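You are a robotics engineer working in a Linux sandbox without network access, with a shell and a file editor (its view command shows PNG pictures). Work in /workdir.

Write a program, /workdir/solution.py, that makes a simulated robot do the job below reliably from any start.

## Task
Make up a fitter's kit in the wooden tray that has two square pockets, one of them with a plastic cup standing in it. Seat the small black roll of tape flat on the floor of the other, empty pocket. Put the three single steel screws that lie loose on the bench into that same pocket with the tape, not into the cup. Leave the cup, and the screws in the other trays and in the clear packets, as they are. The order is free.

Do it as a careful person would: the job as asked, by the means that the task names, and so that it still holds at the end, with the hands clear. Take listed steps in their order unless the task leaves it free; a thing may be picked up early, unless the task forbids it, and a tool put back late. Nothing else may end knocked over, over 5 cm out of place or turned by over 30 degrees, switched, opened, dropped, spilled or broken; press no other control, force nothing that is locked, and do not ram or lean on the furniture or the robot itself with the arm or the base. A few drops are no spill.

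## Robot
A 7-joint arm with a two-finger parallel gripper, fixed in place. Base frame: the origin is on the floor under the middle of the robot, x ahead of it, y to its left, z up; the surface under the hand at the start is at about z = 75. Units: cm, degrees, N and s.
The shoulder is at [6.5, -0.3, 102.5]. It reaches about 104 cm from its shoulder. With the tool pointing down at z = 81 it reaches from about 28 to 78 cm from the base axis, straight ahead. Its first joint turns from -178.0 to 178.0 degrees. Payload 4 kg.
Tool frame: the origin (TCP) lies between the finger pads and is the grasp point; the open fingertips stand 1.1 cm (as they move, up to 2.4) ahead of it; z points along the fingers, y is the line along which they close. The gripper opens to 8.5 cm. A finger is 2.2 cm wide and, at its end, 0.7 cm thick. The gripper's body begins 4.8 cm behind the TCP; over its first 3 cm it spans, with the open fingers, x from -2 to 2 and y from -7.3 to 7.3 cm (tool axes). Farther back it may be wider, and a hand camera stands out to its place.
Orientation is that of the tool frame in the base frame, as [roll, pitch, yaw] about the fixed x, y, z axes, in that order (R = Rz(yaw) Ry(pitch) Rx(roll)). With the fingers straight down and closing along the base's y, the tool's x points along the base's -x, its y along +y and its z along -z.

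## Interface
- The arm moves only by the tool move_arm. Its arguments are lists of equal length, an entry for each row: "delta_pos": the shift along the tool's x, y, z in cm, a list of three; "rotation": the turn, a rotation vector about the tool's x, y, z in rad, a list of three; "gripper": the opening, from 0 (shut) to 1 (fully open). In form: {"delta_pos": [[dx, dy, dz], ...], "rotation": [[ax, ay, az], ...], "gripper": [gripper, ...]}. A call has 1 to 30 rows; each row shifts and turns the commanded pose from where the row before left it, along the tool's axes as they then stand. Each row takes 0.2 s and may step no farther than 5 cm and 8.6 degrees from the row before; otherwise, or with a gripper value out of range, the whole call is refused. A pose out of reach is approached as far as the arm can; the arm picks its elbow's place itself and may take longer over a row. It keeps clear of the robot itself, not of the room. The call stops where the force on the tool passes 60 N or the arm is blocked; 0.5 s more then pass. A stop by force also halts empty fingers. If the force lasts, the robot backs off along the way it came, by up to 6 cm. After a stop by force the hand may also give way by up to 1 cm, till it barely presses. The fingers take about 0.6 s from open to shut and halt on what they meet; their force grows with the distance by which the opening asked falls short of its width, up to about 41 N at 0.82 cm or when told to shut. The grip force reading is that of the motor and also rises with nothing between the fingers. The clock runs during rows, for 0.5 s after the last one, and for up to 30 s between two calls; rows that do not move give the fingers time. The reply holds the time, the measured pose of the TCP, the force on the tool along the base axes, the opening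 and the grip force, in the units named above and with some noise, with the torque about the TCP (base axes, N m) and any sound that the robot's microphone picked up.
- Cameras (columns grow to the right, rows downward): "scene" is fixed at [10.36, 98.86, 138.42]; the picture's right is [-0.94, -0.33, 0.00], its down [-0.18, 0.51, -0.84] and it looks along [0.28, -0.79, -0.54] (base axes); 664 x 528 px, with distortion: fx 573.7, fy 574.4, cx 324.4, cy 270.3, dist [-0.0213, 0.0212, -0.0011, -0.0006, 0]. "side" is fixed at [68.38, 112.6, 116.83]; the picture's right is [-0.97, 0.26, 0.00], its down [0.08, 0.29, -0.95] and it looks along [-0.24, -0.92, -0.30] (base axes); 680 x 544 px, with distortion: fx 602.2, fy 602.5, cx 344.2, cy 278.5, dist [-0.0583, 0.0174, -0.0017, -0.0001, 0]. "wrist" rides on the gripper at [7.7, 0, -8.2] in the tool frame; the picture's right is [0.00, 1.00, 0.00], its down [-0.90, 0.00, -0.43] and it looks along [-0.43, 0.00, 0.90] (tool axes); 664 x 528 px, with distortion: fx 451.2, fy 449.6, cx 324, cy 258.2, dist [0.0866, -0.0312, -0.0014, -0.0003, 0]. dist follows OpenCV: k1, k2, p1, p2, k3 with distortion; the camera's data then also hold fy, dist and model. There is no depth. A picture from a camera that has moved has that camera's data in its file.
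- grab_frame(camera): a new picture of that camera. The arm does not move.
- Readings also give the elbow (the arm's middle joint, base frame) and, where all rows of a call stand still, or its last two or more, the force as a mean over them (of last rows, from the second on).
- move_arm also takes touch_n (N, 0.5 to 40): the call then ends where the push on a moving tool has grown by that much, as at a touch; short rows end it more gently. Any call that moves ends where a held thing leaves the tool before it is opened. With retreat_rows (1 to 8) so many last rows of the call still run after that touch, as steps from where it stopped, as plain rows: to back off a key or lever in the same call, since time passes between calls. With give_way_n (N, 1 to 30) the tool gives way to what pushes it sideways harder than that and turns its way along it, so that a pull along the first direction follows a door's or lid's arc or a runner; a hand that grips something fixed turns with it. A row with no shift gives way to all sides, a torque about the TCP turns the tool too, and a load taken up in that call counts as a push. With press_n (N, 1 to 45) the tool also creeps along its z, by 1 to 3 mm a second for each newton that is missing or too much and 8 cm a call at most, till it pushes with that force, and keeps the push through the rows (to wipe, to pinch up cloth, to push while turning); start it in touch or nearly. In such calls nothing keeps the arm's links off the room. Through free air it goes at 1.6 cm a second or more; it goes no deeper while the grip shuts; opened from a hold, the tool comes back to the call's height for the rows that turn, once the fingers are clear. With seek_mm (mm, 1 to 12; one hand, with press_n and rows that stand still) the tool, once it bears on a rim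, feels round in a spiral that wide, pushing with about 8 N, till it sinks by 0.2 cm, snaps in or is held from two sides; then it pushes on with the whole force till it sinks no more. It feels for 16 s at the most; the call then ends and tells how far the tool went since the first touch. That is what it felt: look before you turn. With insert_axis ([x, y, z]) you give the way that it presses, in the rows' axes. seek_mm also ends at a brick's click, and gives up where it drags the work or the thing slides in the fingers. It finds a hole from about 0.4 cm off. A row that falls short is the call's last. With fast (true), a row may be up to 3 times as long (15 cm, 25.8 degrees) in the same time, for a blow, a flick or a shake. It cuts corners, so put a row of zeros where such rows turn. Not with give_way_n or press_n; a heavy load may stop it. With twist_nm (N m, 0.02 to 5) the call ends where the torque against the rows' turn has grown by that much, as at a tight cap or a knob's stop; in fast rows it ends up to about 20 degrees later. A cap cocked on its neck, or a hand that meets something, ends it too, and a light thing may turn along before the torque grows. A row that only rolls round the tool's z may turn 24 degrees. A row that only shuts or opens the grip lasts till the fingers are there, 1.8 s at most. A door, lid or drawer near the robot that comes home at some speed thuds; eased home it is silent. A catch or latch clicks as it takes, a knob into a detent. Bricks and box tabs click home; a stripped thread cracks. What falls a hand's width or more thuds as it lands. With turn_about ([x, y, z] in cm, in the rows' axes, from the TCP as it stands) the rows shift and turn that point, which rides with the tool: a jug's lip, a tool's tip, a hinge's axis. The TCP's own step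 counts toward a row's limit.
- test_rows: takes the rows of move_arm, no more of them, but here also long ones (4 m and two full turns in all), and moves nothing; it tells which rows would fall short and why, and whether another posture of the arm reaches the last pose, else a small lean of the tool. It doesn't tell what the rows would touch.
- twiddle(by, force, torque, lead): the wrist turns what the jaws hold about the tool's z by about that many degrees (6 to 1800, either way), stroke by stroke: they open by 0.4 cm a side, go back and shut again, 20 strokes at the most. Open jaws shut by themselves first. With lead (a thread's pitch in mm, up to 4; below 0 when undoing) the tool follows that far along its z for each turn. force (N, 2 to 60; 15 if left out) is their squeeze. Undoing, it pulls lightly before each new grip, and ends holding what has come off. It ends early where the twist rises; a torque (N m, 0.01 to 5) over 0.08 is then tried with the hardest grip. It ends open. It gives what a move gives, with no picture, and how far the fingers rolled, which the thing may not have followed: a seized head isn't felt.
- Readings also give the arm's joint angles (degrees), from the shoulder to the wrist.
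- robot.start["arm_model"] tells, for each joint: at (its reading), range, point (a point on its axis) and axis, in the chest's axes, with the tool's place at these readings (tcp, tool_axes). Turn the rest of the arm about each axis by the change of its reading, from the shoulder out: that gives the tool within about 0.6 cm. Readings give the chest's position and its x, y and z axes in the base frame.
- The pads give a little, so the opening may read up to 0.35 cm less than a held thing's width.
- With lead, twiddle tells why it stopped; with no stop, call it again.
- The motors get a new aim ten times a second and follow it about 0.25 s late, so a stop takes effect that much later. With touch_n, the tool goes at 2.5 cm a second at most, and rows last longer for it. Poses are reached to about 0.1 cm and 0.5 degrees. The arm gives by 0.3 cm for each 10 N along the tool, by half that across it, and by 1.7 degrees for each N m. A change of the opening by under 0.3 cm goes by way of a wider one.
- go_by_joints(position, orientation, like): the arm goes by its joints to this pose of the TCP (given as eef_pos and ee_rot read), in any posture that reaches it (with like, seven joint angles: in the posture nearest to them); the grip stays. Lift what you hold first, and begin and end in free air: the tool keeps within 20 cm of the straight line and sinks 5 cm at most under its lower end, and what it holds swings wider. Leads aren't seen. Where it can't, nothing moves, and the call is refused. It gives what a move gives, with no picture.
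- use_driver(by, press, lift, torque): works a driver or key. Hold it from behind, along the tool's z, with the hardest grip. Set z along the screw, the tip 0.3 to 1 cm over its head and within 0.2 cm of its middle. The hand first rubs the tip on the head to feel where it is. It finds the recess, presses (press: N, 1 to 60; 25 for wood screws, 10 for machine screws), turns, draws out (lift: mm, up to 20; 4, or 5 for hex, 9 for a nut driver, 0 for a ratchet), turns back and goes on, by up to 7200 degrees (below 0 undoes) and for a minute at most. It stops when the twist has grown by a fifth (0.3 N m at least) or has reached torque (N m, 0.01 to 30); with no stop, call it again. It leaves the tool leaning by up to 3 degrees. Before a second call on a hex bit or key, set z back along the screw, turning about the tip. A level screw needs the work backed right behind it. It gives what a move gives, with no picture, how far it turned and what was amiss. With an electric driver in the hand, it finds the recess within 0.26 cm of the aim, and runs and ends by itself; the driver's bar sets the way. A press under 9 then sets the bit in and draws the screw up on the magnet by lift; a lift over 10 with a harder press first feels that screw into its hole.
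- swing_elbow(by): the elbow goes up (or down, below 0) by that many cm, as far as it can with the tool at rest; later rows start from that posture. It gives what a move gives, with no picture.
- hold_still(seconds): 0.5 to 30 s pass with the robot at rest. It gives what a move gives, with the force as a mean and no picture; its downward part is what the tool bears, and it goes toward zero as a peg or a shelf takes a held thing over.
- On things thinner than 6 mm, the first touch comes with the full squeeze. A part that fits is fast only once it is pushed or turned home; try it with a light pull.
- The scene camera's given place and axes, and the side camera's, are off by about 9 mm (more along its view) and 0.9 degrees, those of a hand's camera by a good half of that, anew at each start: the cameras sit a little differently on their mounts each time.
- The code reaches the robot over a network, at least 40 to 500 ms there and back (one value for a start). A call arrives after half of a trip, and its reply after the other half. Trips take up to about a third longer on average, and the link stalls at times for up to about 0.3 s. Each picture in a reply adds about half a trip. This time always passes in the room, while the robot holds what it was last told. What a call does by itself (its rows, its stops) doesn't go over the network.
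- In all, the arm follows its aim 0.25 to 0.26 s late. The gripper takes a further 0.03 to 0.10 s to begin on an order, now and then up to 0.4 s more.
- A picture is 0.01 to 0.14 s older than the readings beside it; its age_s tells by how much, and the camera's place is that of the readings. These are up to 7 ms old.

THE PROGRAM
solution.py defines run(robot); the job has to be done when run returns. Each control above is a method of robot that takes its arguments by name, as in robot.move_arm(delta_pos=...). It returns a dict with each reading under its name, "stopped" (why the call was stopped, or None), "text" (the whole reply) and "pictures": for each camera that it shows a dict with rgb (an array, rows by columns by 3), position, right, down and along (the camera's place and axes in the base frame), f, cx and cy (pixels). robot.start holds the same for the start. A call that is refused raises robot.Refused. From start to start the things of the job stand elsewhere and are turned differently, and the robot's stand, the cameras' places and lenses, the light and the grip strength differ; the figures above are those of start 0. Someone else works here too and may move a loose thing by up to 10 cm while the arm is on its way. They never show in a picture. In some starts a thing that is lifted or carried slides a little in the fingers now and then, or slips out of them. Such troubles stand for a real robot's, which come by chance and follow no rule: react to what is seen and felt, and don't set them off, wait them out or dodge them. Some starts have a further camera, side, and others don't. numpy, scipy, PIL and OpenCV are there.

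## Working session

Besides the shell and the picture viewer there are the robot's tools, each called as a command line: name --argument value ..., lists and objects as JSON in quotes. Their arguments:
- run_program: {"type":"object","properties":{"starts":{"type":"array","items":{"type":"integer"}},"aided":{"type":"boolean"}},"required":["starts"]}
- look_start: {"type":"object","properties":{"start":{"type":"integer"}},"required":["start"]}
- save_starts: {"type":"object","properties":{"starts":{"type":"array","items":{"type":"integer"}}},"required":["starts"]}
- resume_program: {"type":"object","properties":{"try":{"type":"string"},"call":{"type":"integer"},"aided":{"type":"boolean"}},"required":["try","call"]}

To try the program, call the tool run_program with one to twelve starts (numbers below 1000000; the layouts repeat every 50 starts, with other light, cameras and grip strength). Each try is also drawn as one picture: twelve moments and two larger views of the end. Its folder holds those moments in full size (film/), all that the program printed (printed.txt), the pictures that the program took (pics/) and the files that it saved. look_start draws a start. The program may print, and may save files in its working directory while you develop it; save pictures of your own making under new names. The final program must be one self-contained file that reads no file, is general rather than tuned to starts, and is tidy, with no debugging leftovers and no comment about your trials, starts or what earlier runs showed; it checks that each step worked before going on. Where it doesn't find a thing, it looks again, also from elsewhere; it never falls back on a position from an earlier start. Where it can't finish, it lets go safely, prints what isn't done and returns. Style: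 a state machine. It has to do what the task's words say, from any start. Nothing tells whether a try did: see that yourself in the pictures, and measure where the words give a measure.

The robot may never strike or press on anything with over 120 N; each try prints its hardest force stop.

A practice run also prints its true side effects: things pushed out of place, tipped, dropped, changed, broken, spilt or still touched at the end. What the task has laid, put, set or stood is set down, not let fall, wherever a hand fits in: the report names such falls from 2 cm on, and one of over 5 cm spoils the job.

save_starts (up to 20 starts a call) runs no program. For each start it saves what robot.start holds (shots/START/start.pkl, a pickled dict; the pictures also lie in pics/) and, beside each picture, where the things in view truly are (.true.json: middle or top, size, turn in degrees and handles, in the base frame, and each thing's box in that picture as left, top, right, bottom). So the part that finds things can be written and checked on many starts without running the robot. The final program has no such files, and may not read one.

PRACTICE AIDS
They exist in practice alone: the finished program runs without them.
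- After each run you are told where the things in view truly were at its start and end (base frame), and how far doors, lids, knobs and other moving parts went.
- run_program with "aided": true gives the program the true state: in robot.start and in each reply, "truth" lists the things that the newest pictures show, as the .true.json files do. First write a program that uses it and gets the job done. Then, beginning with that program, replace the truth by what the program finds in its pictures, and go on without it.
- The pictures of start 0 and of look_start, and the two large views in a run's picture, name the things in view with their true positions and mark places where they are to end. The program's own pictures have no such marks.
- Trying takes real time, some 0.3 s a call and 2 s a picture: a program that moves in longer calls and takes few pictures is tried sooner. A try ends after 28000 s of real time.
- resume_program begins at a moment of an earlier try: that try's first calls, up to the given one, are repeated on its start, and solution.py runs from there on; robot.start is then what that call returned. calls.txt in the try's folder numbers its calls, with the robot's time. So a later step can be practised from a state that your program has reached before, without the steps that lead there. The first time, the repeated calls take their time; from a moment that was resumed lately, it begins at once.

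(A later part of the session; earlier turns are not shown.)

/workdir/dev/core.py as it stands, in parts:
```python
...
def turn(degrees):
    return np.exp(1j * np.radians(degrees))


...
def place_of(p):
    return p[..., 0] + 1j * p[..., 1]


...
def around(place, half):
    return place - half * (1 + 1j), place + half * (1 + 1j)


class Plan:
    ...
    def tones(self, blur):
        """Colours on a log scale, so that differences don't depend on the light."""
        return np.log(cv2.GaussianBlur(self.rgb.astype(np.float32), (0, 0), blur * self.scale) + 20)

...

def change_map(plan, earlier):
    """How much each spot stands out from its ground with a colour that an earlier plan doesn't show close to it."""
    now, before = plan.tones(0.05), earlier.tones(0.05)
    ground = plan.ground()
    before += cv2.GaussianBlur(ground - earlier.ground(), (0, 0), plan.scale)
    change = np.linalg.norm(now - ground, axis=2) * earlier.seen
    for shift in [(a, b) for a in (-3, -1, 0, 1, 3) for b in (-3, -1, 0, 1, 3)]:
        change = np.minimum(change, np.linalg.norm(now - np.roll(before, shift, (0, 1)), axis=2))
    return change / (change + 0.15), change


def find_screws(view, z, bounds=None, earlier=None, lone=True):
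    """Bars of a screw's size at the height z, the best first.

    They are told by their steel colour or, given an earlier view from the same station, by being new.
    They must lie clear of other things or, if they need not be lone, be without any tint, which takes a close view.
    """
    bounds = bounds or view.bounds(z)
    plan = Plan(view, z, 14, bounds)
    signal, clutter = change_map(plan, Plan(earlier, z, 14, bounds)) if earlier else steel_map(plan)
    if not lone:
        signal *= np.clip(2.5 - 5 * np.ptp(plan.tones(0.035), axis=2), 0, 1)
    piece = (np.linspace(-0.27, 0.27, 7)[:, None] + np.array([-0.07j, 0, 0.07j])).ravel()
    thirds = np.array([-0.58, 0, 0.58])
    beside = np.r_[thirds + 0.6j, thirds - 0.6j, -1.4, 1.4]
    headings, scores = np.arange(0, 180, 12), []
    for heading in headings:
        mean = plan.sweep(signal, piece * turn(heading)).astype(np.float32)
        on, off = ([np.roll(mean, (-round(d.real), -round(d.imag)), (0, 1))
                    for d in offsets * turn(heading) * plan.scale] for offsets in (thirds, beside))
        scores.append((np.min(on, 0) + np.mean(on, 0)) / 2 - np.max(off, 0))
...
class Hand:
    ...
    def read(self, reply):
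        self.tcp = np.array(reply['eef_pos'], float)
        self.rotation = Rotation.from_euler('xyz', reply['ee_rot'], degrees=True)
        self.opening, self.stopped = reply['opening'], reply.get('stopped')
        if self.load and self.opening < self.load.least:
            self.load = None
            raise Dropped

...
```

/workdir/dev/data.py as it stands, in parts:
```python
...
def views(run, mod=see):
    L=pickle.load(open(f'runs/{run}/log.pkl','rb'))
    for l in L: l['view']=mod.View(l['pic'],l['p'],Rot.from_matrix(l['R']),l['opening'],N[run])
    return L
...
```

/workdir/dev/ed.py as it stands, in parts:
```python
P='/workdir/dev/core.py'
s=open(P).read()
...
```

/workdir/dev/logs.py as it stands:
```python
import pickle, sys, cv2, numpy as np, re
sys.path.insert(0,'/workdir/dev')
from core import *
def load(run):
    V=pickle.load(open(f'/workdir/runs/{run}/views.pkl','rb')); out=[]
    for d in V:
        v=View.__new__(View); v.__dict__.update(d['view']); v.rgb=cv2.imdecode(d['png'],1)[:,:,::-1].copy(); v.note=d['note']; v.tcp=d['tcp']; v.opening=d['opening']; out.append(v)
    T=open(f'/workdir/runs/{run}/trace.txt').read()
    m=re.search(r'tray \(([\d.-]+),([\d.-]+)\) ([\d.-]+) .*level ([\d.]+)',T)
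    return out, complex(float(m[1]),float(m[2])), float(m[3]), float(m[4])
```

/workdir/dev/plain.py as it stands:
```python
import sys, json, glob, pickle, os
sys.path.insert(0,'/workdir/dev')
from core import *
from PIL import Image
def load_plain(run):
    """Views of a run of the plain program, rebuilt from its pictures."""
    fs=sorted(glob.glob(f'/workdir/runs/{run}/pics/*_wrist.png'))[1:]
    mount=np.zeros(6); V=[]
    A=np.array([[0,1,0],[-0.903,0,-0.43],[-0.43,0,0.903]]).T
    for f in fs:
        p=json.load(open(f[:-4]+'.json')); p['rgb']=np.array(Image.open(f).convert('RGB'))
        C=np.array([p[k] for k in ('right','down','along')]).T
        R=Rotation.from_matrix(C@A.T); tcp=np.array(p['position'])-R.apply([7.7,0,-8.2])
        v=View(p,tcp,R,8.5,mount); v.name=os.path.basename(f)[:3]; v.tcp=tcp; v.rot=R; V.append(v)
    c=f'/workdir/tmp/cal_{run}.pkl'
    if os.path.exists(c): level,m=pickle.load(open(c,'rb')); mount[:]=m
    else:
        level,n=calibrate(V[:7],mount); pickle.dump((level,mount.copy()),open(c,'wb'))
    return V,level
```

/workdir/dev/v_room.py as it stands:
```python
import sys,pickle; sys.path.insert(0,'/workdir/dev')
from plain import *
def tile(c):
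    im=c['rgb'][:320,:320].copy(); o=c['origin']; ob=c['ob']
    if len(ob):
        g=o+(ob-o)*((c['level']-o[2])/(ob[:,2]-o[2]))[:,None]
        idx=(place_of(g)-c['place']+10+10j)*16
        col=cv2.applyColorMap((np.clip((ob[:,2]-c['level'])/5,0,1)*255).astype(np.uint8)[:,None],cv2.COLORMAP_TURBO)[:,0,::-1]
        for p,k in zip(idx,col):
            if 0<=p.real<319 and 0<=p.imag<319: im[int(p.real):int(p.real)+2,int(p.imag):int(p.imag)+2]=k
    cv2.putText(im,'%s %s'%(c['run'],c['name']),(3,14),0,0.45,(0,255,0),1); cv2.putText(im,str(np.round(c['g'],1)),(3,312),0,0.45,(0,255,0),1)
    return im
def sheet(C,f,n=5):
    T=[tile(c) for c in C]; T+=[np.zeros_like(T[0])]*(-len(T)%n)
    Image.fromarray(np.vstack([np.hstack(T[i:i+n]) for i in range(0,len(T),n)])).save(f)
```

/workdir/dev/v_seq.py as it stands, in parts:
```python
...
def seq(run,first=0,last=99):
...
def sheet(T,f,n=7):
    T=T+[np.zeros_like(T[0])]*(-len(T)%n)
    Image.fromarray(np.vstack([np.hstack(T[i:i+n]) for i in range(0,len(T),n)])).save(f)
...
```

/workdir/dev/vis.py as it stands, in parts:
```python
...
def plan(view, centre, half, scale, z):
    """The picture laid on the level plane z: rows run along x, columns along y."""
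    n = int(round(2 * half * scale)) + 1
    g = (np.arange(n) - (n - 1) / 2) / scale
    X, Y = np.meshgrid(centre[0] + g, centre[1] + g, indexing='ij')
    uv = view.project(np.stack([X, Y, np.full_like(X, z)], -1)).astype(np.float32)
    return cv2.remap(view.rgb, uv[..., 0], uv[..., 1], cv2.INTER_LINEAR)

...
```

run_program --starts '[551,553,556,558,561,563]'

```text
start 551: the program ran to its end; ended at 1104 s after 551 calls; force stops 0; side effects: cover was pushed out of place; cover was pushed out of place; cover was pushed out of place; cover was pushed out of place; cover was pushed out of place; picture: runs/035_start551/film.png
truly, at the start (base frame, cm): black insulating tape middle [39.3, 55.1, 75.9], turned 117.0 degrees; screw middle [25.4, 30.6, 75.2], turned 2.0 degrees; screw middle [28.4, 34.7, 75.2], turned -29.0 degrees; screw middle [33.1, 52.9, 75.2], turned 39.0 degrees; spare phone middle [31.4, 23.2, 75.5], turned -82.0 degrees; blanking plate middle [45.4, 27.4, 76.8], turned 180.0 degrees; blanking plate middle [51.8, 28.5, 78.2], turned -97.0 degrees; blanking plate middle [50.3, 27.7, 76.6], turned 37.0 degrees; earbud case lid middle [39.9, 13.2, 77.4], turned to -0.0 degrees (shut 0.0, open 100.0); blanking plate middle [50.6, 25.0, 76.5], turned -180.0 degrees; green bottle cap middle [49.1, 21.2, 76.2], turned -90.0 degrees; earbud case middle [39.9, 13.4, 76.0], turned -42.0 degrees; blanking plate middle [54.2, 28.9, 76.4], turned -96.0 degrees; fennel sachet middle [50.5, 21.1, 75.4], its own corners [[46.4, 24.6, 75.4], [46.4, 17.6, 75.4], [54.5, 17.6, 75.4], [54.5, 24.6, 75.4]], 100% lying open; blanking plate middle [57.6, 26.1, 77.4], turned 152.0 degrees; socket insert middle [57.1, 27.2, 76.0], turned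 7.0 degrees
truly, at the end (base frame, cm): black insulating tape middle [80.1, 12.6, 76.6], turned 118.0 degrees; screw middle [48.5, 31.7, 75.4], turned -70.0 degrees; screw middle [83.6, 13.1, 75.9], turned -89.0 degrees; screw middle [84.2, 13.4, 75.9], turned -76.0 degrees; jute sacking middle [52.4, -9.4, 76.0], its own corners [[32.2, 13.5, 75.3], [41.9, -39.6, 75.2], [74.9, -33.6, 75.4], [64.6, 17.4, 75.4]], 70% lying open
truly, parts that move: earbud case lid turns from 0 (shut) to 100 (open) degrees: -0 at the start, -0 to -0 on the way, -0 at the end; piano switch rocker turns from 0 (shut) to 10 (open) degrees: 0 at the start, 0 to 0 on the way, 0 at the end; piano switch rocker turns from 0 (shut) to 10 (open) degrees: 0 at the start, 0 to 0 on the way, 0 at the end; piano switch rocker turns from 0 (shut) to 10 (open) degrees: -0 at the start, -0 to -0 on the way, 0 at the end; piano switch rocker turns from 0 (shut) to 10 (open) degrees: 0 at the start, 0 to 0 on the way, 0 at the end; piano switch rocker turns from 0 (shut) to 10 (open) degrees: 0 at the start, 0 to 0 on the way, 0 at the end; piano switch rocker turns from 0 (shut) to 10 (open) degrees: -0 at the start, -0 to -0 on the way, -0 at the end; piano switch rocker turns from 0 (shut) to 10 (open) degrees: -0 at the start, -0 to -0 on the way, -0 at the end
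Not set down: the tape slipped and fell into the pocket.
Not done: only 2 of 3 screws are in the pocket.
V | i  T i i  T c a s k | i  p c PLANT(30.22,32.56)51 | i  p c PLANT(44.66,31.13)60 V | i k | i  p c a s k | i  d i  d i  d i  d i  d i SEARCH | i  d i  p i  d i  p i  d i  d i  d i  d i  d i  p i  p i  p i  p i | i  p c a s k | SEARCH | i  p i  p i  d i  p i  p i  p i  d i  p i | i | SEARCH | SEARCH | i | SEARCH | SEARCH .

start 553: the program ran to its end; ended at 548 s after 227 calls; force stops 0; side effects: none; picture: runs/035_start553/film.png
truly, at the start (base frame, cm): black insulating tape middle [34.3, 43.2, 75.9], turned -146.0 degrees; divided wooden tray near part top [86.5, 17.7, 75.7], turned 11.0 degrees; screw middle [45.6, 40.8, 75.2], turned 89.0 degrees; screw middle [37.8, 73.6, 75.2], turned 58.0 degrees; screw middle [48.7, 65.4, 75.2], turned -92.0 degrees; earbud case lid middle [44.9, 18.2, 77.4], turned to -0.0 degrees (shut 0.0, open 100.0); spare phone middle [36.4, 28.2, 75.5], turned -82.0 degrees; earbud case middle [44.9, 18.3, 76.0], turned -42.0 degrees; blanking plate middle [50.4, 32.4, 76.8], turned 180.0 degrees; green bottle cap middle [54.1, 26.2, 76.2], turned -90.0 degrees; blanking plate middle [56.8, 33.5, 78.2], turned -97.0 degrees; blanking plate middle [55.6, 30.0, 76.5], turned -180.0 degrees; blanking plate middle [55.3, 32.7, 76.6], turned 37.0 degrees; fennel sachet middle [55.5, 26.1, 75.4], its own corners [[51.4, 29.6, 75.4], [51.4, 22.6, 75.4], [59.5, 22.6, 75.4], [59.5, 29.6, 75.4]], 100% lying open; black phone middle [54.9, 15.1, 75.9], turned -71.0 degrees; blanking plate middle [59.2, 33.9, 76.4], turned -97.0 degrees
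truly, at the end (base frame, cm): black insulating tape middle [84.6, 17.3, 76.6], turned 164.0 degrees; divided wooden tray near part top [86.2, 17.6, 75.7], turned 11.0 degrees; screw middle [88.7, 18.1, 75.9], turned 105.0 degrees; screw middle [89.4, 18.3, 75.9], turned 94.0 degrees; screw middle [88.2, 18.0, 75.9], turned -81.0 degrees; divided wooden tray middle [90.5, 18.4, 77.9], turned 11.0 degrees; plastic cup middle [95.1, 19.4, 79.5], turned -90.0 degrees; screw tray middle [84.8, 32.7, 77.9], turned -29.0 degrees; oil bottle cap middle [67.4, 20.5, 76.6], turned 111.0 degrees; clear wrapper middle [71.0, 29.4, 75.6], its own corners [[67.2, 29.5, 75.6], [71.6, 25.7, 76.4], [74.8, 29.1, 75.3], [70.3, 33.0, 76.2]], 100% lying open; small oil bottle middle [65.3, 19.6, 76.5], turned 111.0 degrees; pink string middle [67.2, 24.1, 75.4]; blanking plate middle [103.3, 22.4, 76.5], turned 32.0 degrees; blanking plate middle [105.5, 15.8, 76.1], turned 149.0 degrees; blanking plate middle [105.4, 20.3, 75.5], turned 8.0 degrees; piano switch rocker middle [77.5, 39.2, 76.6], turned to -0.0 degrees (shut 0.0, open 10.0)
truly, parts that move: earbud case lid turns from 0 (shut) to 100 (open) degrees: -0 at the start, -0 to -0 on the way, -0 at the end; piano switch rocker turns from 0 (shut) to 10 (open) degrees: 0 at the start, 0 to 0 on the way, -0 at the end; piano switch rocker turns from 0 (shut) to 10 (open) degrees: 0 at the start, 0 to 0 on the way, 0 at the end; piano switch rocker turns from 0 (shut) to 10 (open) degrees: 0 at the start, 0 to 0 on the way, 0 at the end; piano switch rocker turns from 0 (shut) to 10 (open) degrees: 0 at the start, 0 to 0 on the way, 0 at the end
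Not set down: the tape slipped and fell into the pocket.
V | i  T c a s k | i  p c PLANT(37.07,37.74)105 | i  d i  d i  p c PLANT(49.76,35.47)103 V | i k | i  d i  d i  p c a s k | i  d i  d i  p c a s k | i  p c a s k | .

start 556: the program ran to its end; ended at 428 s after 211 calls; force stops 0; side effects: none; picture: runs/035_start556/film.png
truly, at the start (base frame, cm): black insulating tape middle [28.7, 55.8, 75.9], turned 37.0 degrees; screw middle [39.4, 53.9, 75.2], turned -136.0 degrees; screw middle [35.0, 36.2, 75.2], turned -173.0 degrees; screw middle [38.5, 38.4, 75.2], turned -87.0 degrees; spare phone middle [31.4, 28.2, 75.5], turned -82.0 degrees; earbud case lid middle [39.9, 18.2, 77.4], turned to -0.0 degrees (shut 0.0, open 100.0); earbud case middle [39.9, 18.3, 76.0], turned -42.0 degrees; blanking plate middle [45.4, 32.4, 76.8], turned 180.0 degrees; green bottle cap middle [49.1, 26.2, 76.2], turned -90.0 degrees; blanking plate middle [51.8, 33.5, 78.2], turned -97.0 degrees; blanking plate middle [50.3, 32.7, 76.6], turned 37.0 degrees; blanking plate middle [50.6, 30.0, 76.5], turned -180.0 degrees; fennel sachet middle [50.5, 26.1, 75.4], its own corners [[46.4, 29.6, 75.4], [46.4, 22.6, 75.4], [54.5, 22.6, 75.4], [54.5, 29.6, 75.4]], 100% lying open
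truly, at the end (base frame, cm): black insulating tape middle [80.1, 17.8, 76.6], turned -24.0 degrees; divided wooden tray near part top [81.4, 18.0, 75.7], turned 10.0 degrees; screw middle [84.4, 18.4, 75.9], turned 95.0 degrees; screw middle [83.9, 18.5, 75.9], turned 104.0 degrees; screw middle [83.1, 18.5, 75.9], turned -82.0 degrees; divided wooden tray middle [85.7, 18.8, 77.9], turned 10.0 degrees; plastic cup middle [90.3, 19.6, 79.5], turned -91.0 degrees; screw tray middle [79.8, 32.7, 77.9], turned -29.0 degrees; oil bottle cap middle [62.4, 20.5, 76.6], turned 111.0 degrees; clear wrapper middle [66.0, 29.4, 75.6], its own corners [[62.2, 29.5, 75.6], [66.6, 25.7, 76.4], [69.8, 29.1, 75.3], [65.3, 33.0, 76.2]], 100% lying open; blanking plate middle [98.3, 22.4, 76.5], turned 32.0 degrees; small oil bottle middle [60.3, 19.6, 76.5], turned 111.0 degrees; pink string middle [62.2, 24.1, 75.4]; blanking plate middle [100.5, 15.8, 76.1], turned 149.0 degrees; blanking plate middle [100.4, 20.3, 75.5], turned 8.0 degrees; piano switch rocker middle [72.5, 39.2, 76.6], turned to -0.0 degrees (shut 0.0, open 10.0)
truly, parts that move: earbud case lid turns from 0 (shut) to 100 (open) degrees: -0 at the start, -0 to -0 on the way, -0 at the end; piano switch rocker turns from 0 (shut) to 10 (open) degrees: 0 at the start, 0 to 0 on the way, -0 at the end
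Not set down: the tape slipped and fell into the pocket.
V | i  T c a s k | i  p c PLANT(28.63,38.06)135 | i  p c PLANT(43.21,35.79)129 V | i k | i  d i  d i  d i  p c a s k | i  p c a s k | SEARCH | i  p c a s k | .

start 558: the program ran to its end; ended at 362 s after 184 calls; force stops 0; side effects: none; picture: runs/035_start558/film.png
truly, at the start (base frame, cm): black insulating tape middle [41.7, 61.6, 75.9], turned 139.0 degrees; screw middle [43.3, 50.8, 75.2], turned 100.0 degrees; screw middle [32.4, 70.1, 75.2], turned -72.0 degrees; screw middle [28.3, 61.7, 75.2], turned -13.0 degrees; spare phone middle [31.4, 28.2, 75.5], turned -82.0 degrees
truly, at the end (base frame, cm): black insulating tape middle [80.1, 17.6, 76.6], turned 88.0 degrees; divided wooden tray near part top [81.5, 17.8, 75.7], turned 11.0 degrees; screw middle [83.0, 18.1, 75.9], turned 107.0 degrees; screw middle [83.5, 18.5, 75.9], turned -82.0 degrees; screw middle [84.1, 18.4, 75.9], turned -76.0 degrees; divided wooden tray middle [85.7, 18.6, 77.9], turned 11.0 degrees; plastic cup middle [90.4, 19.5, 79.5], turned -91.0 degrees; screw tray middle [79.8, 32.7, 77.9], turned -29.0 degrees; oil bottle cap middle [62.4, 20.5, 76.6], turned 111.0 degrees; clear wrapper middle [66.0, 29.4, 75.6], its own corners [[62.2, 29.5, 75.6], [66.6, 25.7, 76.4], [69.8, 29.1, 75.3], [65.3, 33.0, 76.2]], 100% lying open; small oil bottle middle [60.3, 19.6, 76.5], turned 111.0 degrees; blanking plate middle [98.3, 22.4, 76.5], turned 32.0 degrees; pink string middle [62.2, 24.1, 75.4]; blanking plate middle [100.5, 15.8, 76.1], turned 149.0 degrees; blanking plate middle [100.4, 20.3, 75.5], turned 8.0 degrees; piano switch rocker middle [72.5, 39.2, 76.6], turned to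 -0.0 degrees (shut 0.0, open 10.0)
truly, parts that move: piano switch rocker turns from 0 (shut) to 10 (open) degrees: 0 at the start, 0 to 0 on the way, -0 at the end; earbud case lid turns from 0 (shut) to 100 (open) degrees: -0 at the start, -0 to -0 on the way, -0 at the end; piano switch rocker turns from 0 (shut) to 10 (open) degrees: 0 at the start, 0 to 0 on the way, 0 at the end; piano switch rocker turns from 0 (shut) to 10 (open) degrees: 0 at the start, 0 to 0 on the way, 0 at the end
Not set down: the tape slipped and fell into the pocket.
V | i  T c a s k | i  p c PLANT(29.00,38.14)108 | i  p c PLANT(43.45,35.66)79 V | i k | i  d i  p c a s k | i  p c a s k | i  d i  p c a s k | .

start 561: the program ran to its end; ended at 438 s after 215 calls; force stops 0; side effects: none; picture: runs/035_start561/film.png
truly, at the start (base frame, cm): black insulating tape middle [29.2, 27.3, 75.9], turned 103.0 degrees; screw middle [45.0, 54.4, 75.2], turned -47.0 degrees; screw middle [45.9, 67.3, 75.2], turned -145.0 degrees; screw middle [26.1, 33.2, 75.2], turned 63.0 degrees; spare phone middle [31.4, 18.2, 75.5], turned -82.0 degrees; blanking plate middle [45.4, 22.4, 76.8], turned 180.0 degrees; blanking plate middle [51.8, 23.5, 78.2], turned -97.0 degrees; blanking plate middle [50.3, 22.7, 76.6], turned 37.0 degrees; blanking plate middle [50.6, 20.0, 76.5], turned -180.0 degrees; blanking plate middle [54.2, 23.9, 76.4], turned -97.0 degrees; green bottle cap middle [49.1, 16.2, 76.2], turned -90.0 degrees; earbud case lid middle [39.9, 8.2, 77.4], turned to -0.0 degrees (shut 0.0, open 100.0); fennel sachet middle [50.5, 16.1, 75.4], its own corners [[46.4, 19.6, 75.4], [46.4, 12.6, 75.4], [54.5, 12.6, 75.4], [54.5, 19.6, 75.4]], 100%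 lying open; blanking plate middle [57.6, 21.1, 77.4], turned 152.0 degrees; earbud case middle [39.9, 8.3, 76.0], turned -42.0 degrees; socket insert middle [57.1, 22.2, 76.0], turned 7.0 degrees
truly, at the end (base frame, cm): black insulating tape middle [80.2, 7.5, 76.6], turned 155.0 degrees; divided wooden tray near part top [81.5, 7.8, 75.7], turned 11.0 degrees; screw middle [84.6, 8.6, 75.9], turned -71.0 degrees; screw middle [83.6, 8.1, 75.9], turned 111.0 degrees; screw middle [84.1, 8.3, 75.9], turned 105.0 degrees; divided wooden tray middle [85.8, 8.6, 77.9], turned 11.0 degrees; plastic cup middle [90.4, 9.5, 79.5], turned -90.0 degrees; screw tray middle [79.8, 22.7, 77.9], turned -29.0 degrees; oil bottle cap middle [62.4, 10.5, 76.6], turned 111.0 degrees; clear wrapper middle [66.0, 19.4, 75.6], its own corners [[62.2, 19.5, 75.6], [66.6, 15.7, 76.4], [69.8, 19.1, 75.3], [65.3, 23.0, 76.2]], 100% lying open; small oil bottle middle [60.3, 9.6, 76.5], turned 111.0 degrees; pink string middle [62.2, 14.1, 75.4]; blanking plate middle [98.3, 12.4, 76.5], turned 32.0 degrees; blanking plate middle [100.5, 5.8, 76.1], turned 149.0 degrees; blanking plate middle [100.4, 10.3, 75.5], turned 8.0 degrees; piano switch rocker middle [72.5, 29.2, 76.6], turned to -0.0 degrees (shut 0.0, open 10.0)
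truly, parts that move: earbud case lid turns from 0 (shut) to 100 (open) degrees: -0 at the start, -0 to -0 on the way, -0 at the end; piano switch rocker turns from 0 (shut) to 10 (open) degrees: 0 at the start, 0 to 0 on the way, 0 at the end; piano switch rocker turns from 0 (shut) to 10 (open) degrees: 0 at the start, 0 to 0 on the way, 0 at the end; piano switch rocker turns from 0 (shut) to 10 (open) degrees: -0 at the start, -0 to -0 on the way, -0 at the end; piano switch rocker turns from 0 (shut) to 10 (open) degrees: -0 at the start, -0 to -0 on the way, -0 at the end; piano switch rocker turns from 0 (shut) to 10 (open) degrees: -0 at the start, -0 to -0 on the way, -0 at the end; piano switch rocker turns from 0 (shut) to 10 (open) degrees: 0 at the start, 0 to 0 on the way, 0 at the end
Not set down: the tape slipped and fell into the pocket.
V | i  T i i  T c a s k | i  p c PLANT(30.80,28.13)83 | i  p c PLANT(44.36,25.78)59 V | i k | i  d i  p c a s k | i  p c a s k | SEARCH | i  d i  p c a s k | .

start 563: the program ran to its end; ended at 356 s after 171 calls; force stops 0; side effects: none; picture: runs/035_start563/film.png
truly, at the start (base frame, cm): black insulating tape middle [34.3, 49.2, 75.9], turned 71.0 degrees; screw middle [26.3, 36.5, 75.2], turned -171.0 degrees; screw middle [30.4, 37.2, 75.2], turned 131.0 degrees; screw middle [27.7, 46.9, 75.2], turned 30.0 degrees
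truly, at the end (base frame, cm): black insulating tape middle [80.1, 7.5, 76.6], turned 21.0 degrees; divided wooden tray near part top [81.5, 7.7, 75.7], turned 11.0 degrees; screw middle [83.8, 8.1, 75.9], turned 99.0 degrees; screw middle [83.3, 7.9, 75.9], turned 108.0 degrees; screw middle [84.3, 8.3, 75.9], turned -87.0 degrees; divided wooden tray middle [85.8, 8.6, 77.9], turned 11.0 degrees; plastic cup middle [90.4, 9.5, 79.5], turned -90.0 degrees; screw tray middle [79.8, 22.7, 77.9], turned -29.0 degrees; oil bottle cap middle [62.4, 10.5, 76.6], turned 111.0 degrees; clear wrapper middle [65.9, 19.4, 75.6], its own corners [[62.2, 19.5, 75.6], [66.6, 15.7, 76.4], [69.8, 19.1, 75.3], [65.3, 23.1, 76.2]], 100% lying open; small oil bottle middle [60.3, 9.7, 76.5], turned 111.0 degrees; pink string middle [62.2, 14.1, 75.4]; blanking plate middle [98.3, 12.4, 76.5], turned 32.0 degrees; blanking plate middle [100.5, 5.8, 76.1], turned 149.0 degrees; blanking plate middle [100.4, 10.3, 75.5], turned 8.0 degrees; piano switch rocker middle [72.5, 29.2, 76.6], turned to -0.0 degrees (shut 0.0, open 10.0)
truly, parts that move: piano switch rocker turns from 0 (shut) to 10 (open) degrees: 0 at the start, 0 to 0 on the way, 0 at the end; piano switch rocker turns from 0 (shut) to 10 (open) degrees: 0 at the start, 0 to 0 on the way, 0 at the end; earbud case lid turns from 0 (shut) to 100 (open) degrees: -0 at the start, -0 to -0 on the way, -0 at the end; piano switch rocker turns from 0 (shut) to 10 (open) degrees: -0 at the start, -0 to -0 on the way, -0 at the end; piano switch rocker turns from 0 (shut) to 10 (open) degrees: -0 at the start, -0 to -0 on the way, -0 at the end; piano switch rocker turns from 0 (shut) to 10 (open) degrees: -0 at the start, -0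 to -0 on the way, -0 at the end
Not set down: the tape slipped and fell into the pocket.
V | i  T c a s k | i  p c PLANT(29.18,27.74)80 | i  p c PLANT(43.66,25.98)51 V | i k | i  p c a s k | i  d i  p c a s k | i  p c a s k | .
```

```bash
cd /workdir; python3 dev/v_seq.py 035_start551:0:14 035_start553 035_start556 035_start561
```

```text
(no output)
```

View /tmp/seq.png

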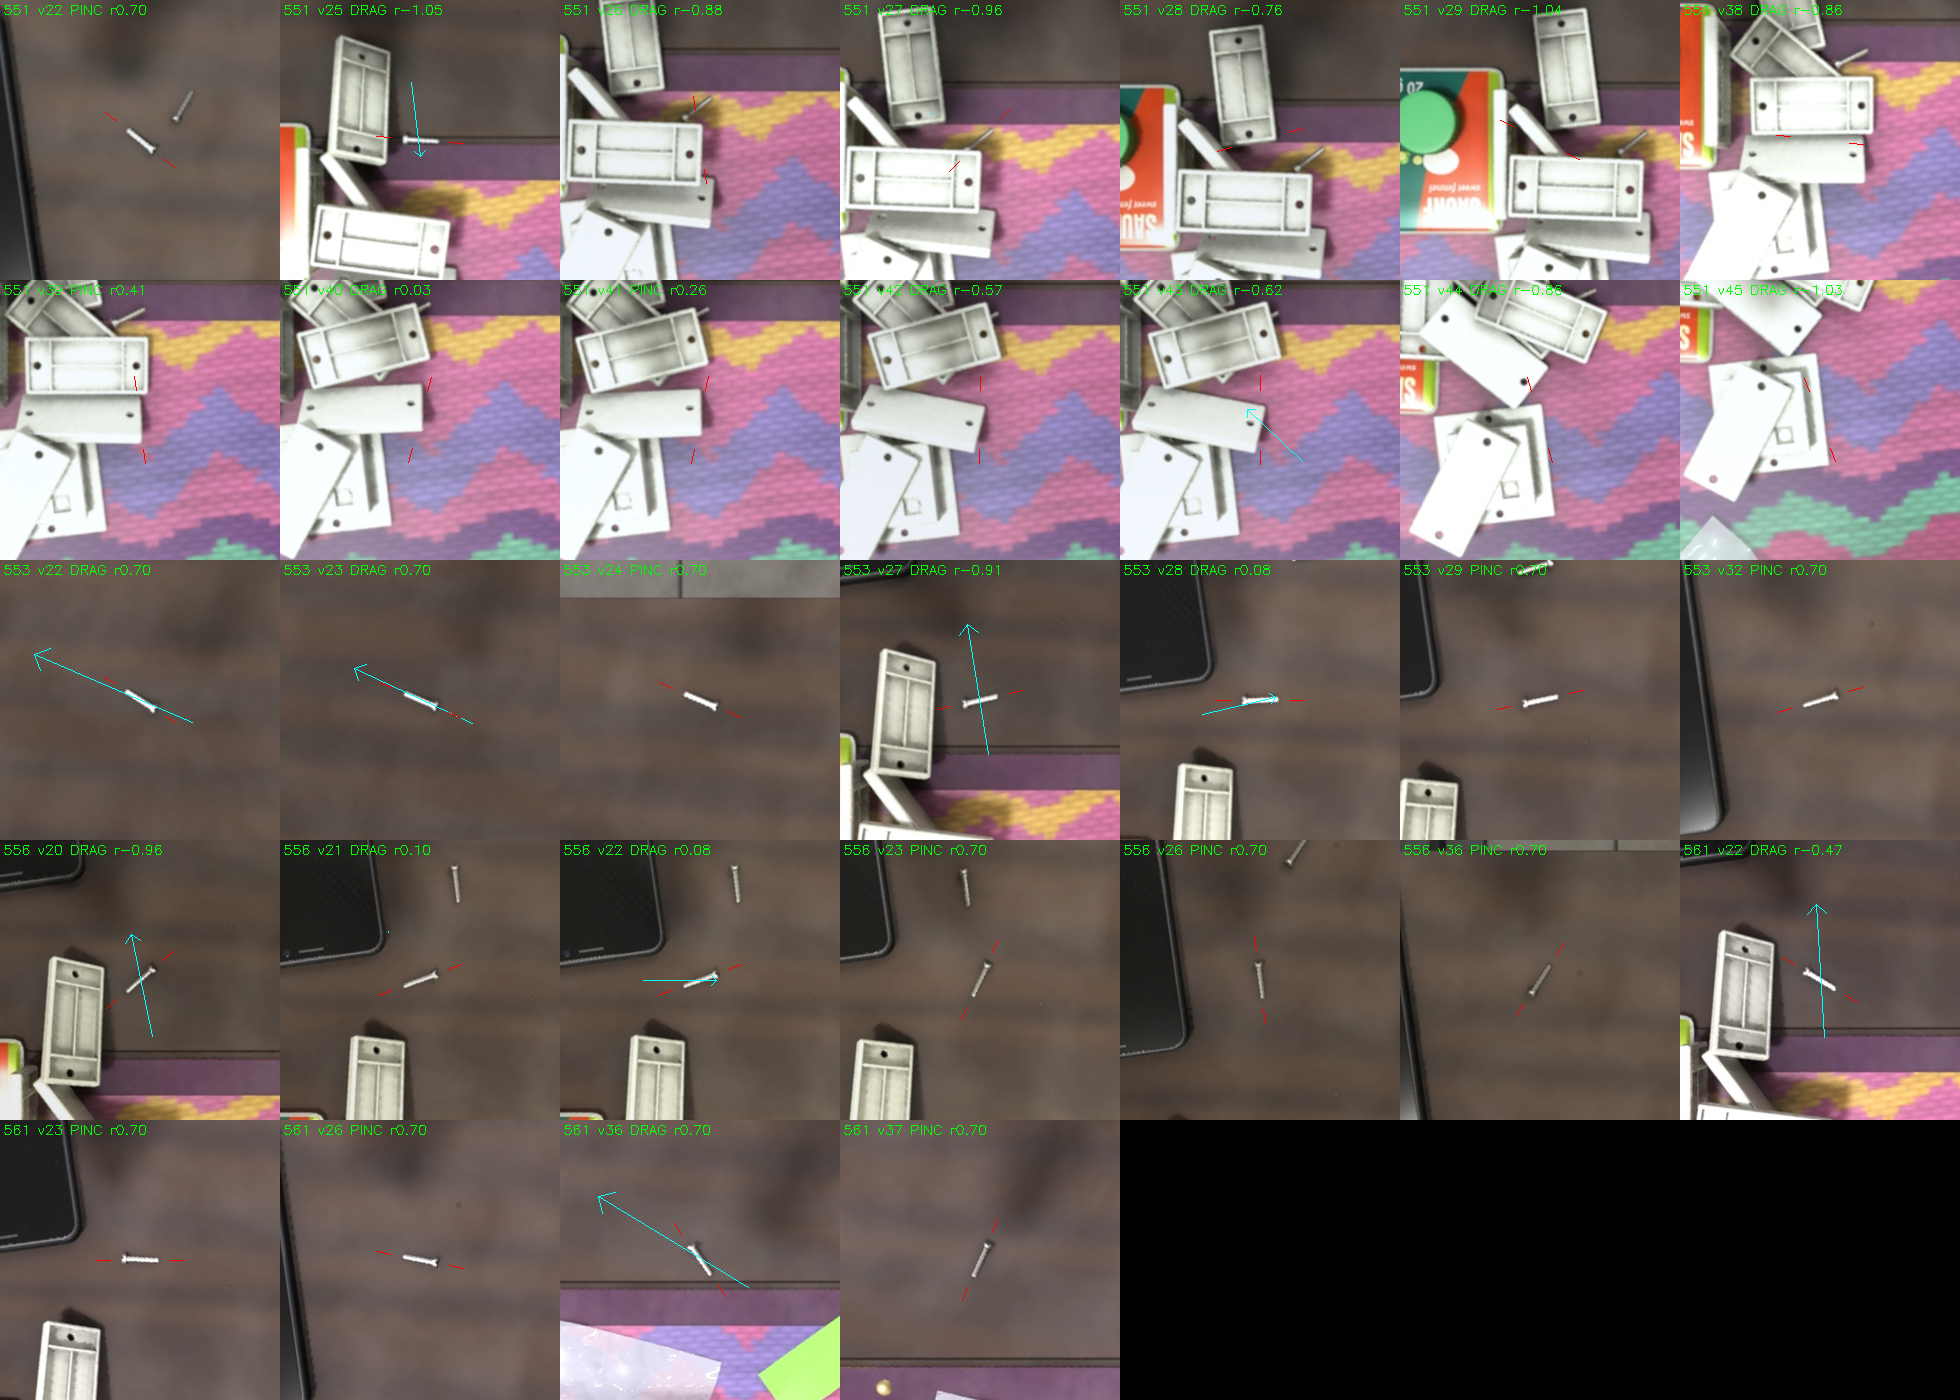

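```bash
cd /workdir; cat dev/t_thr.py | head -40; cat dev/t_raw.py | head -60
```

```text
import sys; sys.path.insert(0,'/workdir/dev')
from v_room import *
from t_room import gaps
C=pickle.load(open('/workdir/tmp/raw_a.pkl','rb'))+pickle.load(open('/workdir/tmp/raw_b.pkl','rb'))
def apply(hmin,top,margin,flat):
    for c in C:
        ok=(c['grad']>0.6)&(c['best']>hmin)&(c['top']>top)&(c['top']>c[flat]+margin)
        p=c['pts'][ok]; c['ob']=p[np.abs(place_of(p)-c['place'])>(3.4 if c['kind']=='GRIP_TAPE' else 1.3)]
        c['g']=gaps(c['ob'].astype(float),c['level'],c['place'],c['heading'],c['kind'])
if __name__=='__main__':
  for par in ((0.5,0.35,0.05,'f2'),(0.3,0.25,0.04,'f0'),(0.3,0.18,0.03,'f0'),(0.3,0.12,0.02,'f0')):
    apply(*par); nat=[c for c in C if c['run']<'032' and (c['place'].real<50 or c['place'].imag>40)]
    print(par,len(nat),[(c['run'],c['name'],c['kind'][0],round(float(c['g'][0]),1)) for c in nat if c['g'][0]<(0.65 if c['kind'][0]=='G' else 0.2)])
    print('   planted',[(c['name'],round(float(c['g'][0]),1)) for c in C if c['run']=='033_start526' and int(c['name']) in (27,29,40,42)])
import sys,re,inspect,os; sys.path.insert(0,'/workdir/dev')
from plain import *
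import core, logs, t_room
src=inspect.getsource(core.find_obstacles)
src=src[:src.index('    best = heights')]+'    return plan, heights, likeness, mine, ground, upward\n'
ns=dict(vars(core)); exec(src,ns); raw=ns['find_obstacles']
def cases(run):
    if run<'032': yield from t_room.cases(run); return
    V,_,_,level=logs.load(run); T=open(f'/workdir/runs/{run}/trace.txt').read(); T=T[T.rindex('SURVEY'):]
    level=float(re.search(r'level ([\d.]+)',T)[1]); others=[v for v in V if v.note=='survey'][-7:]
    for m in re.finditer(r'view (\d+)\n  target \(([\d.-]+),([\d.-]+)\) ([\d.-]+) .*\nSIZE_UP.*\n.*\n(GRIP_TAPE|PINCH_SCREW|DRAG_SCREW)',T):
        yield m[1],V[int(m[1])],others,level,complex(float(m[2]),float(m[3])),float(m[4]),m[5]
out=[]
for run in sys.argv[2:]:
    for name,v,others,level,place,heading,kind in cases(run):
        if run[:3]=='025' and place.real>48: continue
        plan,H,L,mine,ground,upward=raw(v,others,level,place); g=np.hypot(*np.gradient(mine,1/8)); e=g>0.45
        best=H[L.argmax(0)]
        out.append(dict(run=run,name=name,kind=kind,place=place,heading=heading,level=level,pts=(ground+best[...,None]*upward)[e].astype(np.float32),grad=g[e],best=best[e],top=L.max(0)[e],f0=L[H<0.1].max(0)[e],f2=L[H<0.3].max(0)[e],rgb=Plan(v,level,16,around(place,10)).rgb,origin=v.camera()[0]))
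pickle.dump(out,open(sys.argv[1],'wb'))
```

```bash
cd /workdir; nproc; python3 dev/t_raw.py tmp/raw_c.pkl 035_start551 035_start553 035_start556 034_start546 034_start526 2>&1 | tail -3; cat > dev/t_own.py <<'EOF'
import sys; sys.path.insert(0,'/workdir/dev')
from t_thr import *
C+=pickle.load(open('/workdir/tmp/raw_c.pkl','rb'))
print(len(C), sorted({c['run'][:3] for c in C}))
for c in C:
    if c['kind']=='GRIP_TAPE': continue
    ok=(c['grad']>0.6)&(c['best']>0.3)&(c['top']>0.14+0.06*c['best'])&(c['top']>c['f0']+0.03)
    p=c['pts'][ok]; d=np.abs(place_of(p)-c['place']); h=p[:,2]-c['level']
    n=[int(((d<r)&(h>z)).sum()) for r,z in ((0.9,0.3),(0.9,0.9),(0.9,1.3),(1.3,0.9),(1.3,1.3))]
    if n[3]>3 or c['run']=='035_start551': print(c['run'],c['name'],np.round(c['place'],1),n)
EOF
python3 dev/t_own.py
```

```text
2
837 ['016', '017', '018', '019', '020', '021', '022', '023', '024', '025', '026', '027', '028', '029', '031', '032', '033', '034', '035']
018_start110 33 (28.8+40.1j) [37, 22, 1, 23, 1]
019_start69 17 (43.5+43.8j) [5, 5, 0, 5, 0]
020_start203 44 (81.9+12.6j) [6, 6, 6, 14, 14]
020_start207 69 (76.4+11.4j) [10, 10, 10, 65, 65]
019_start111 27 (45.9+67.2j) [52, 6, 0, 6, 0]
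020_start200 16 (25.8+33.5j) [5, 4, 1, 4, 1]
024_start307 41 (43.4+33.3j) [29, 29, 28, 29, 28]
024_start316 78 (64.8+9.5j) [0, 0, 0, 10, 10]
025_start369 76 (46.4+27.8j) [0, 0, 0, 7, 7]
025_start369 82 (42.2+28.4j) [36, 29, 29, 48, 43]
026_start368 21 (37.4+65.8j) [21, 4, 0, 4, 0]
026_start368 51 (61+14.8j) [12, 10, 5, 12, 5]
026_start368 52 (61+14.7j) [6, 6, 6, 6, 6]
026_start368 53 (61+14.8j) [20, 15, 6, 17, 6]
026_start368 54 (63.3+14.2j) [5, 5, 5, 15, 15]
026_start368 55 (60.9+14.7j) [13, 9, 0, 16, 5]
026_start368 56 (61+14.9j) [39, 24, 11, 30, 13]
026_start368 57 (61+14.8j) [33, 21, 8, 28, 8]
026_start368 58 (60.8+15j) [26, 4, 2, 4, 2]
027_start418 26 (37.4+65.9j) [35, 12, 0, 12, 0]
033_start520 29 (39.7+27.1j) [0, 0, 0, 8, 0]
035_start551 22 (30+32.6j) [0, 0, 0, 0, 0]
035_start551 25 (47.1+30.1j) [0, 0, 0, 15, 6]
035_start551 26 (51.6+31.2j) [88, 88, 88, 137, 137]
035_start551 27 (49.9+31.2j) [25, 25, 25, 65, 65]
035_start551 28 (49+28.6j) [0, 0, 0, 0, 0]
035_start551 29 (49.9+26.5j) [37, 37, 22, 84, 49]
035_start551 38 (53.1+29.8j) [0, 0, 0, 0, 0]
035_start551 39 (54.1+32j) [72, 67, 26, 69, 28]
035_start551 40 (54.4+31.6j) [55, 14, 1, 14, 1]
035_start551 41 (54.1+31.7j) [53, 10, 2, 10, 2]
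035_start551 42 (53.9+31.3j) [0, 0, 0, 0, 0]
035_start551 43 (53.9+31.3j) [0, 0, 0, 0, 0]
035_start551 44 (54.9+29.5j) [4, 3, 1, 20, 9]
035_start551 45 (57.4+29.8j) [93, 51, 23, 82, 37]
035_start551 46 (56.2+29.7j) [77, 64, 34, 81, 45]
035_start551 47 (57.2+27.7j) [0, 0, 0, 0, 0]
035_start551 48 (57.4+27.7j) [0, 0, 0, 0, 0]
035_start551 49 (57.2+27.7j) [0, 0, 0, 0, 0]
035_start551 50 (57.4+27.7j) [0, 0, 0, 0, 0]
035_start551 51 (28.3+34.7j) [39, 0, 0, 0, 0]
035_start551 61 (51.1+28j) [0, 0, 0, 0, 0]
035_start551 62 (53.3+28.5j) [0, 0, 0, 0, 0]
035_start551 63 (53.3+28.4j) [0, 0, 0, 0, 0]
035_start551 64 (53.3+28.4j) [0, 0, 0, 0, 0]
035_start551 65 (54.8+26.6j) [0, 0, 0, 0, 0]
035_start551 66 (57.2+27.7j) [0, 0, 0, 0, 0]
035_start551 67 (57.2+27.6j) [0, 0, 0, 0, 0]
035_start551 68 (57+27.6j) [0, 0, 0, 0, 0]
```

```bash
cd /workdir; cat > dev/t_side.py <<'EOF'
import sys; sys.path.insert(0,'/workdir/dev')
from t_thr import *
from v_seq import sheet
C+=pickle.load(open('/workdir/tmp/raw_c.pkl','rb'))
T=[]; out=[]
for c in C:
    if c['kind']=='GRIP_TAPE': continue
    tone=np.log(cv2.GaussianBlur(c['rgb'].astype(np.float32),(0,0),0.6)+20).min(2)
    def at(off):
        q=(off*turn(c['heading'])+10+10j)*16; return map_coordinates(tone,[q.real,q.imag],order=1)
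    line=np.linspace(-0.75,0.75,13)
    bar=np.mean(np.max([at(line+d) for d in (-0.07j,0,0.07j)],0))
    # palest 0.9 cm patch close by
    sides=[np.mean([at(line+s*d) for d in (0.45j,0.6j,0.75j,0.9j)]) for s in (-1,1)]
    out.append((bar-max(sides),c))
out.sort(key=lambda x:x[0])
for v,c in out[:60]:
    im=np.ascontiguousarray(c['rgb'][100:220,100:220]); im=cv2.resize(im,(160,160)); cv2.putText(im,'%s %s %.2f'%(c['run'][9:],c['name'],v),(2,12),0,0.45,(0,255,0),1); T.append(im)
sheet(T,'/tmp/seq.png',10)
print([ (c['name'],round(float(v),2)) for v,c in out if c['run']=='035_start551'])
EOF
python3 dev/t_side.py
```

```text
[('61', -0.79), ('38', -0.21), ('40', -0.14), ('41', -0.13), ('42', -0.1), ('43', -0.05), ('39', -0.01), ('63', 0.05), ('64', 0.06), ('62', 0.07), ('26', 0.1), ('28', 0.15), ('46', 0.22), ('49', 0.22), ('48', 0.22), ('47', 0.22), ('68', 0.22), ('50', 0.23), ('67', 0.23), ('66', 0.24), ('65', 0.25), ('45', 0.26), ('44', 0.29), ('27', 0.34), ('51', 0.35), ('22', 0.83), ('29', 0.9), ('25', 0.91)]
```

View /tmp/seq.png

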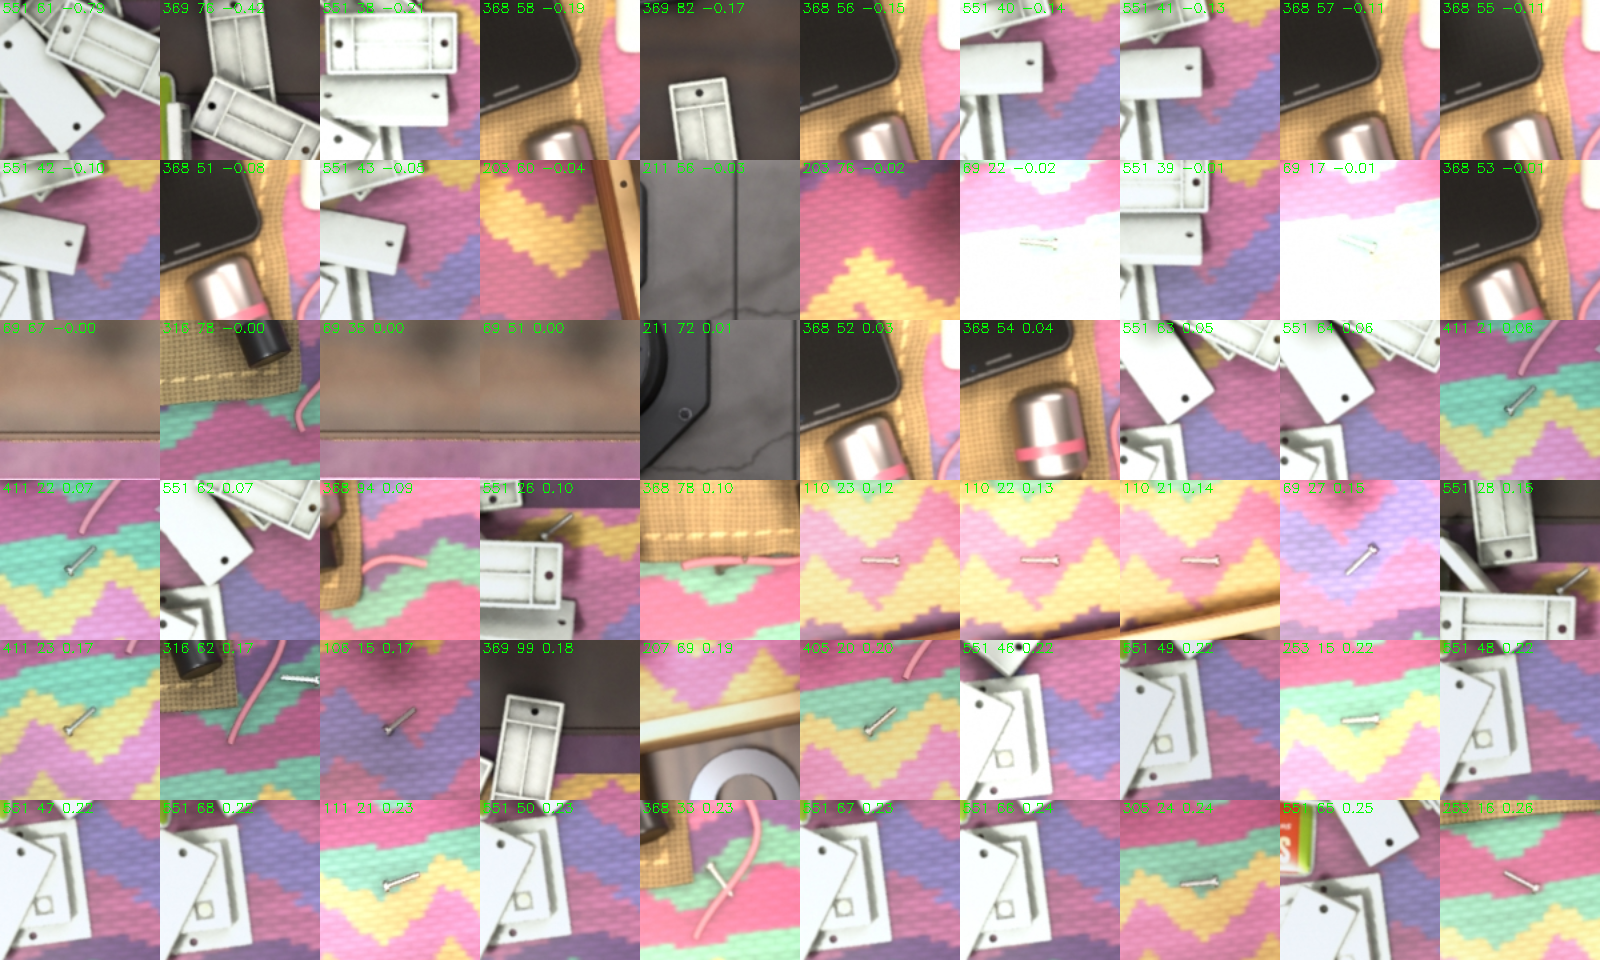

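```bash
cd /workdir; cp dev/core.py dev/core_v3.py; python3 - <<'EOF'
p='dev/core.py'; s=open(p).read()
def rep(a,b):
    global s
    assert s.count(a)==1,a
    s=s.replace(a,b)
rep('''def change_map(plan, earlier):''','''def bare_metal_map(plan):
    """How free of tint each spot is, unless it belongs to the rim of something broad and as white."""
    here, ground = plan.tones(0.035), plan.ground()
    whiteness = ground.min(2) - 2.5 * np.ptp(ground, axis=2)
    beside = cv2.dilate(whiteness, cv2.getStructuringElement(cv2.MORPH_ELLIPSE, (21, 21)))
    return np.clip(2.5 - 5 * np.ptp(here, axis=2), 0, 1) * np.clip(4 * (here.min(2) - beside) - 0.4, 0, 1)


def change_map(plan, earlier):''')
rep('''        signal *= np.clip(2.5 - 5 * np.ptp(plan.tones(0.035), axis=2), 0, 1)
''','''        signal *= bare_metal_map(plan)
''')
open(p,'w').write(s)
EOF
cat > dev/t_bare.py <<'EOF'
import sys; sys.path.insert(0,'/workdir/dev')
from t_thr import *
from v_seq import sheet
import logs, core, core_v3, os, itertools
C+=pickle.load(open('/workdir/tmp/raw_c.pkl','rb'))
out=[]
for run,G in itertools.groupby(C,lambda c:c['run']):
    if not os.path.exists(f'/workdir/runs/{run}/views.pkl'): continue
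    G=[c for c in G if c['kind']!='GRIP_TAPE']
    V=logs.load(run)[0]
    for c in G:
        v=V[int(c['name'])]; b=around(c['place'],5)
        sc=lambda m,**o:max([s.score for s in m.find_screws(v,c['level']+0.1,b,**o) if abs(s.place-c['place'])<0.8],default=0)
        lone=sc(core)
        if lone>0.3 and c['place'].real<50 and c['run']<'033': continue
        out.append((lone,sc(core_v3,lone=False),sc(core,lone=False),c['run'],c['name'],c['rgb'][100:220,100:220].copy()))
pickle.dump(out,open('/workdir/tmp/bare.pkl','wb'))
T=[]
for l,a,b,run,name,im in sorted([o for o in out if o[1]>0.09 and (o[0]<0.15 or o[2]<0.16)],key=lambda o:o[2]/o[1])[:70]:
    im=cv2.resize(im,(160,160)); cv2.putText(im,'%s %s l%.2f'%(run[9:],name,l),(2,12),0,0.45,(0,255,0),1); cv2.putText(im,'%.2f>%.2f'%(a,b),(2,155),0,0.5,(0,255,0),1); T.append(im)
sheet(T,'/tmp/seq.png',10); print(len(out),len(T))
EOF
time python3 dev/t_bare.py
```

```text
197 67
real	1m25.047s
user	1m23.466s
sys	0m1.428s
```

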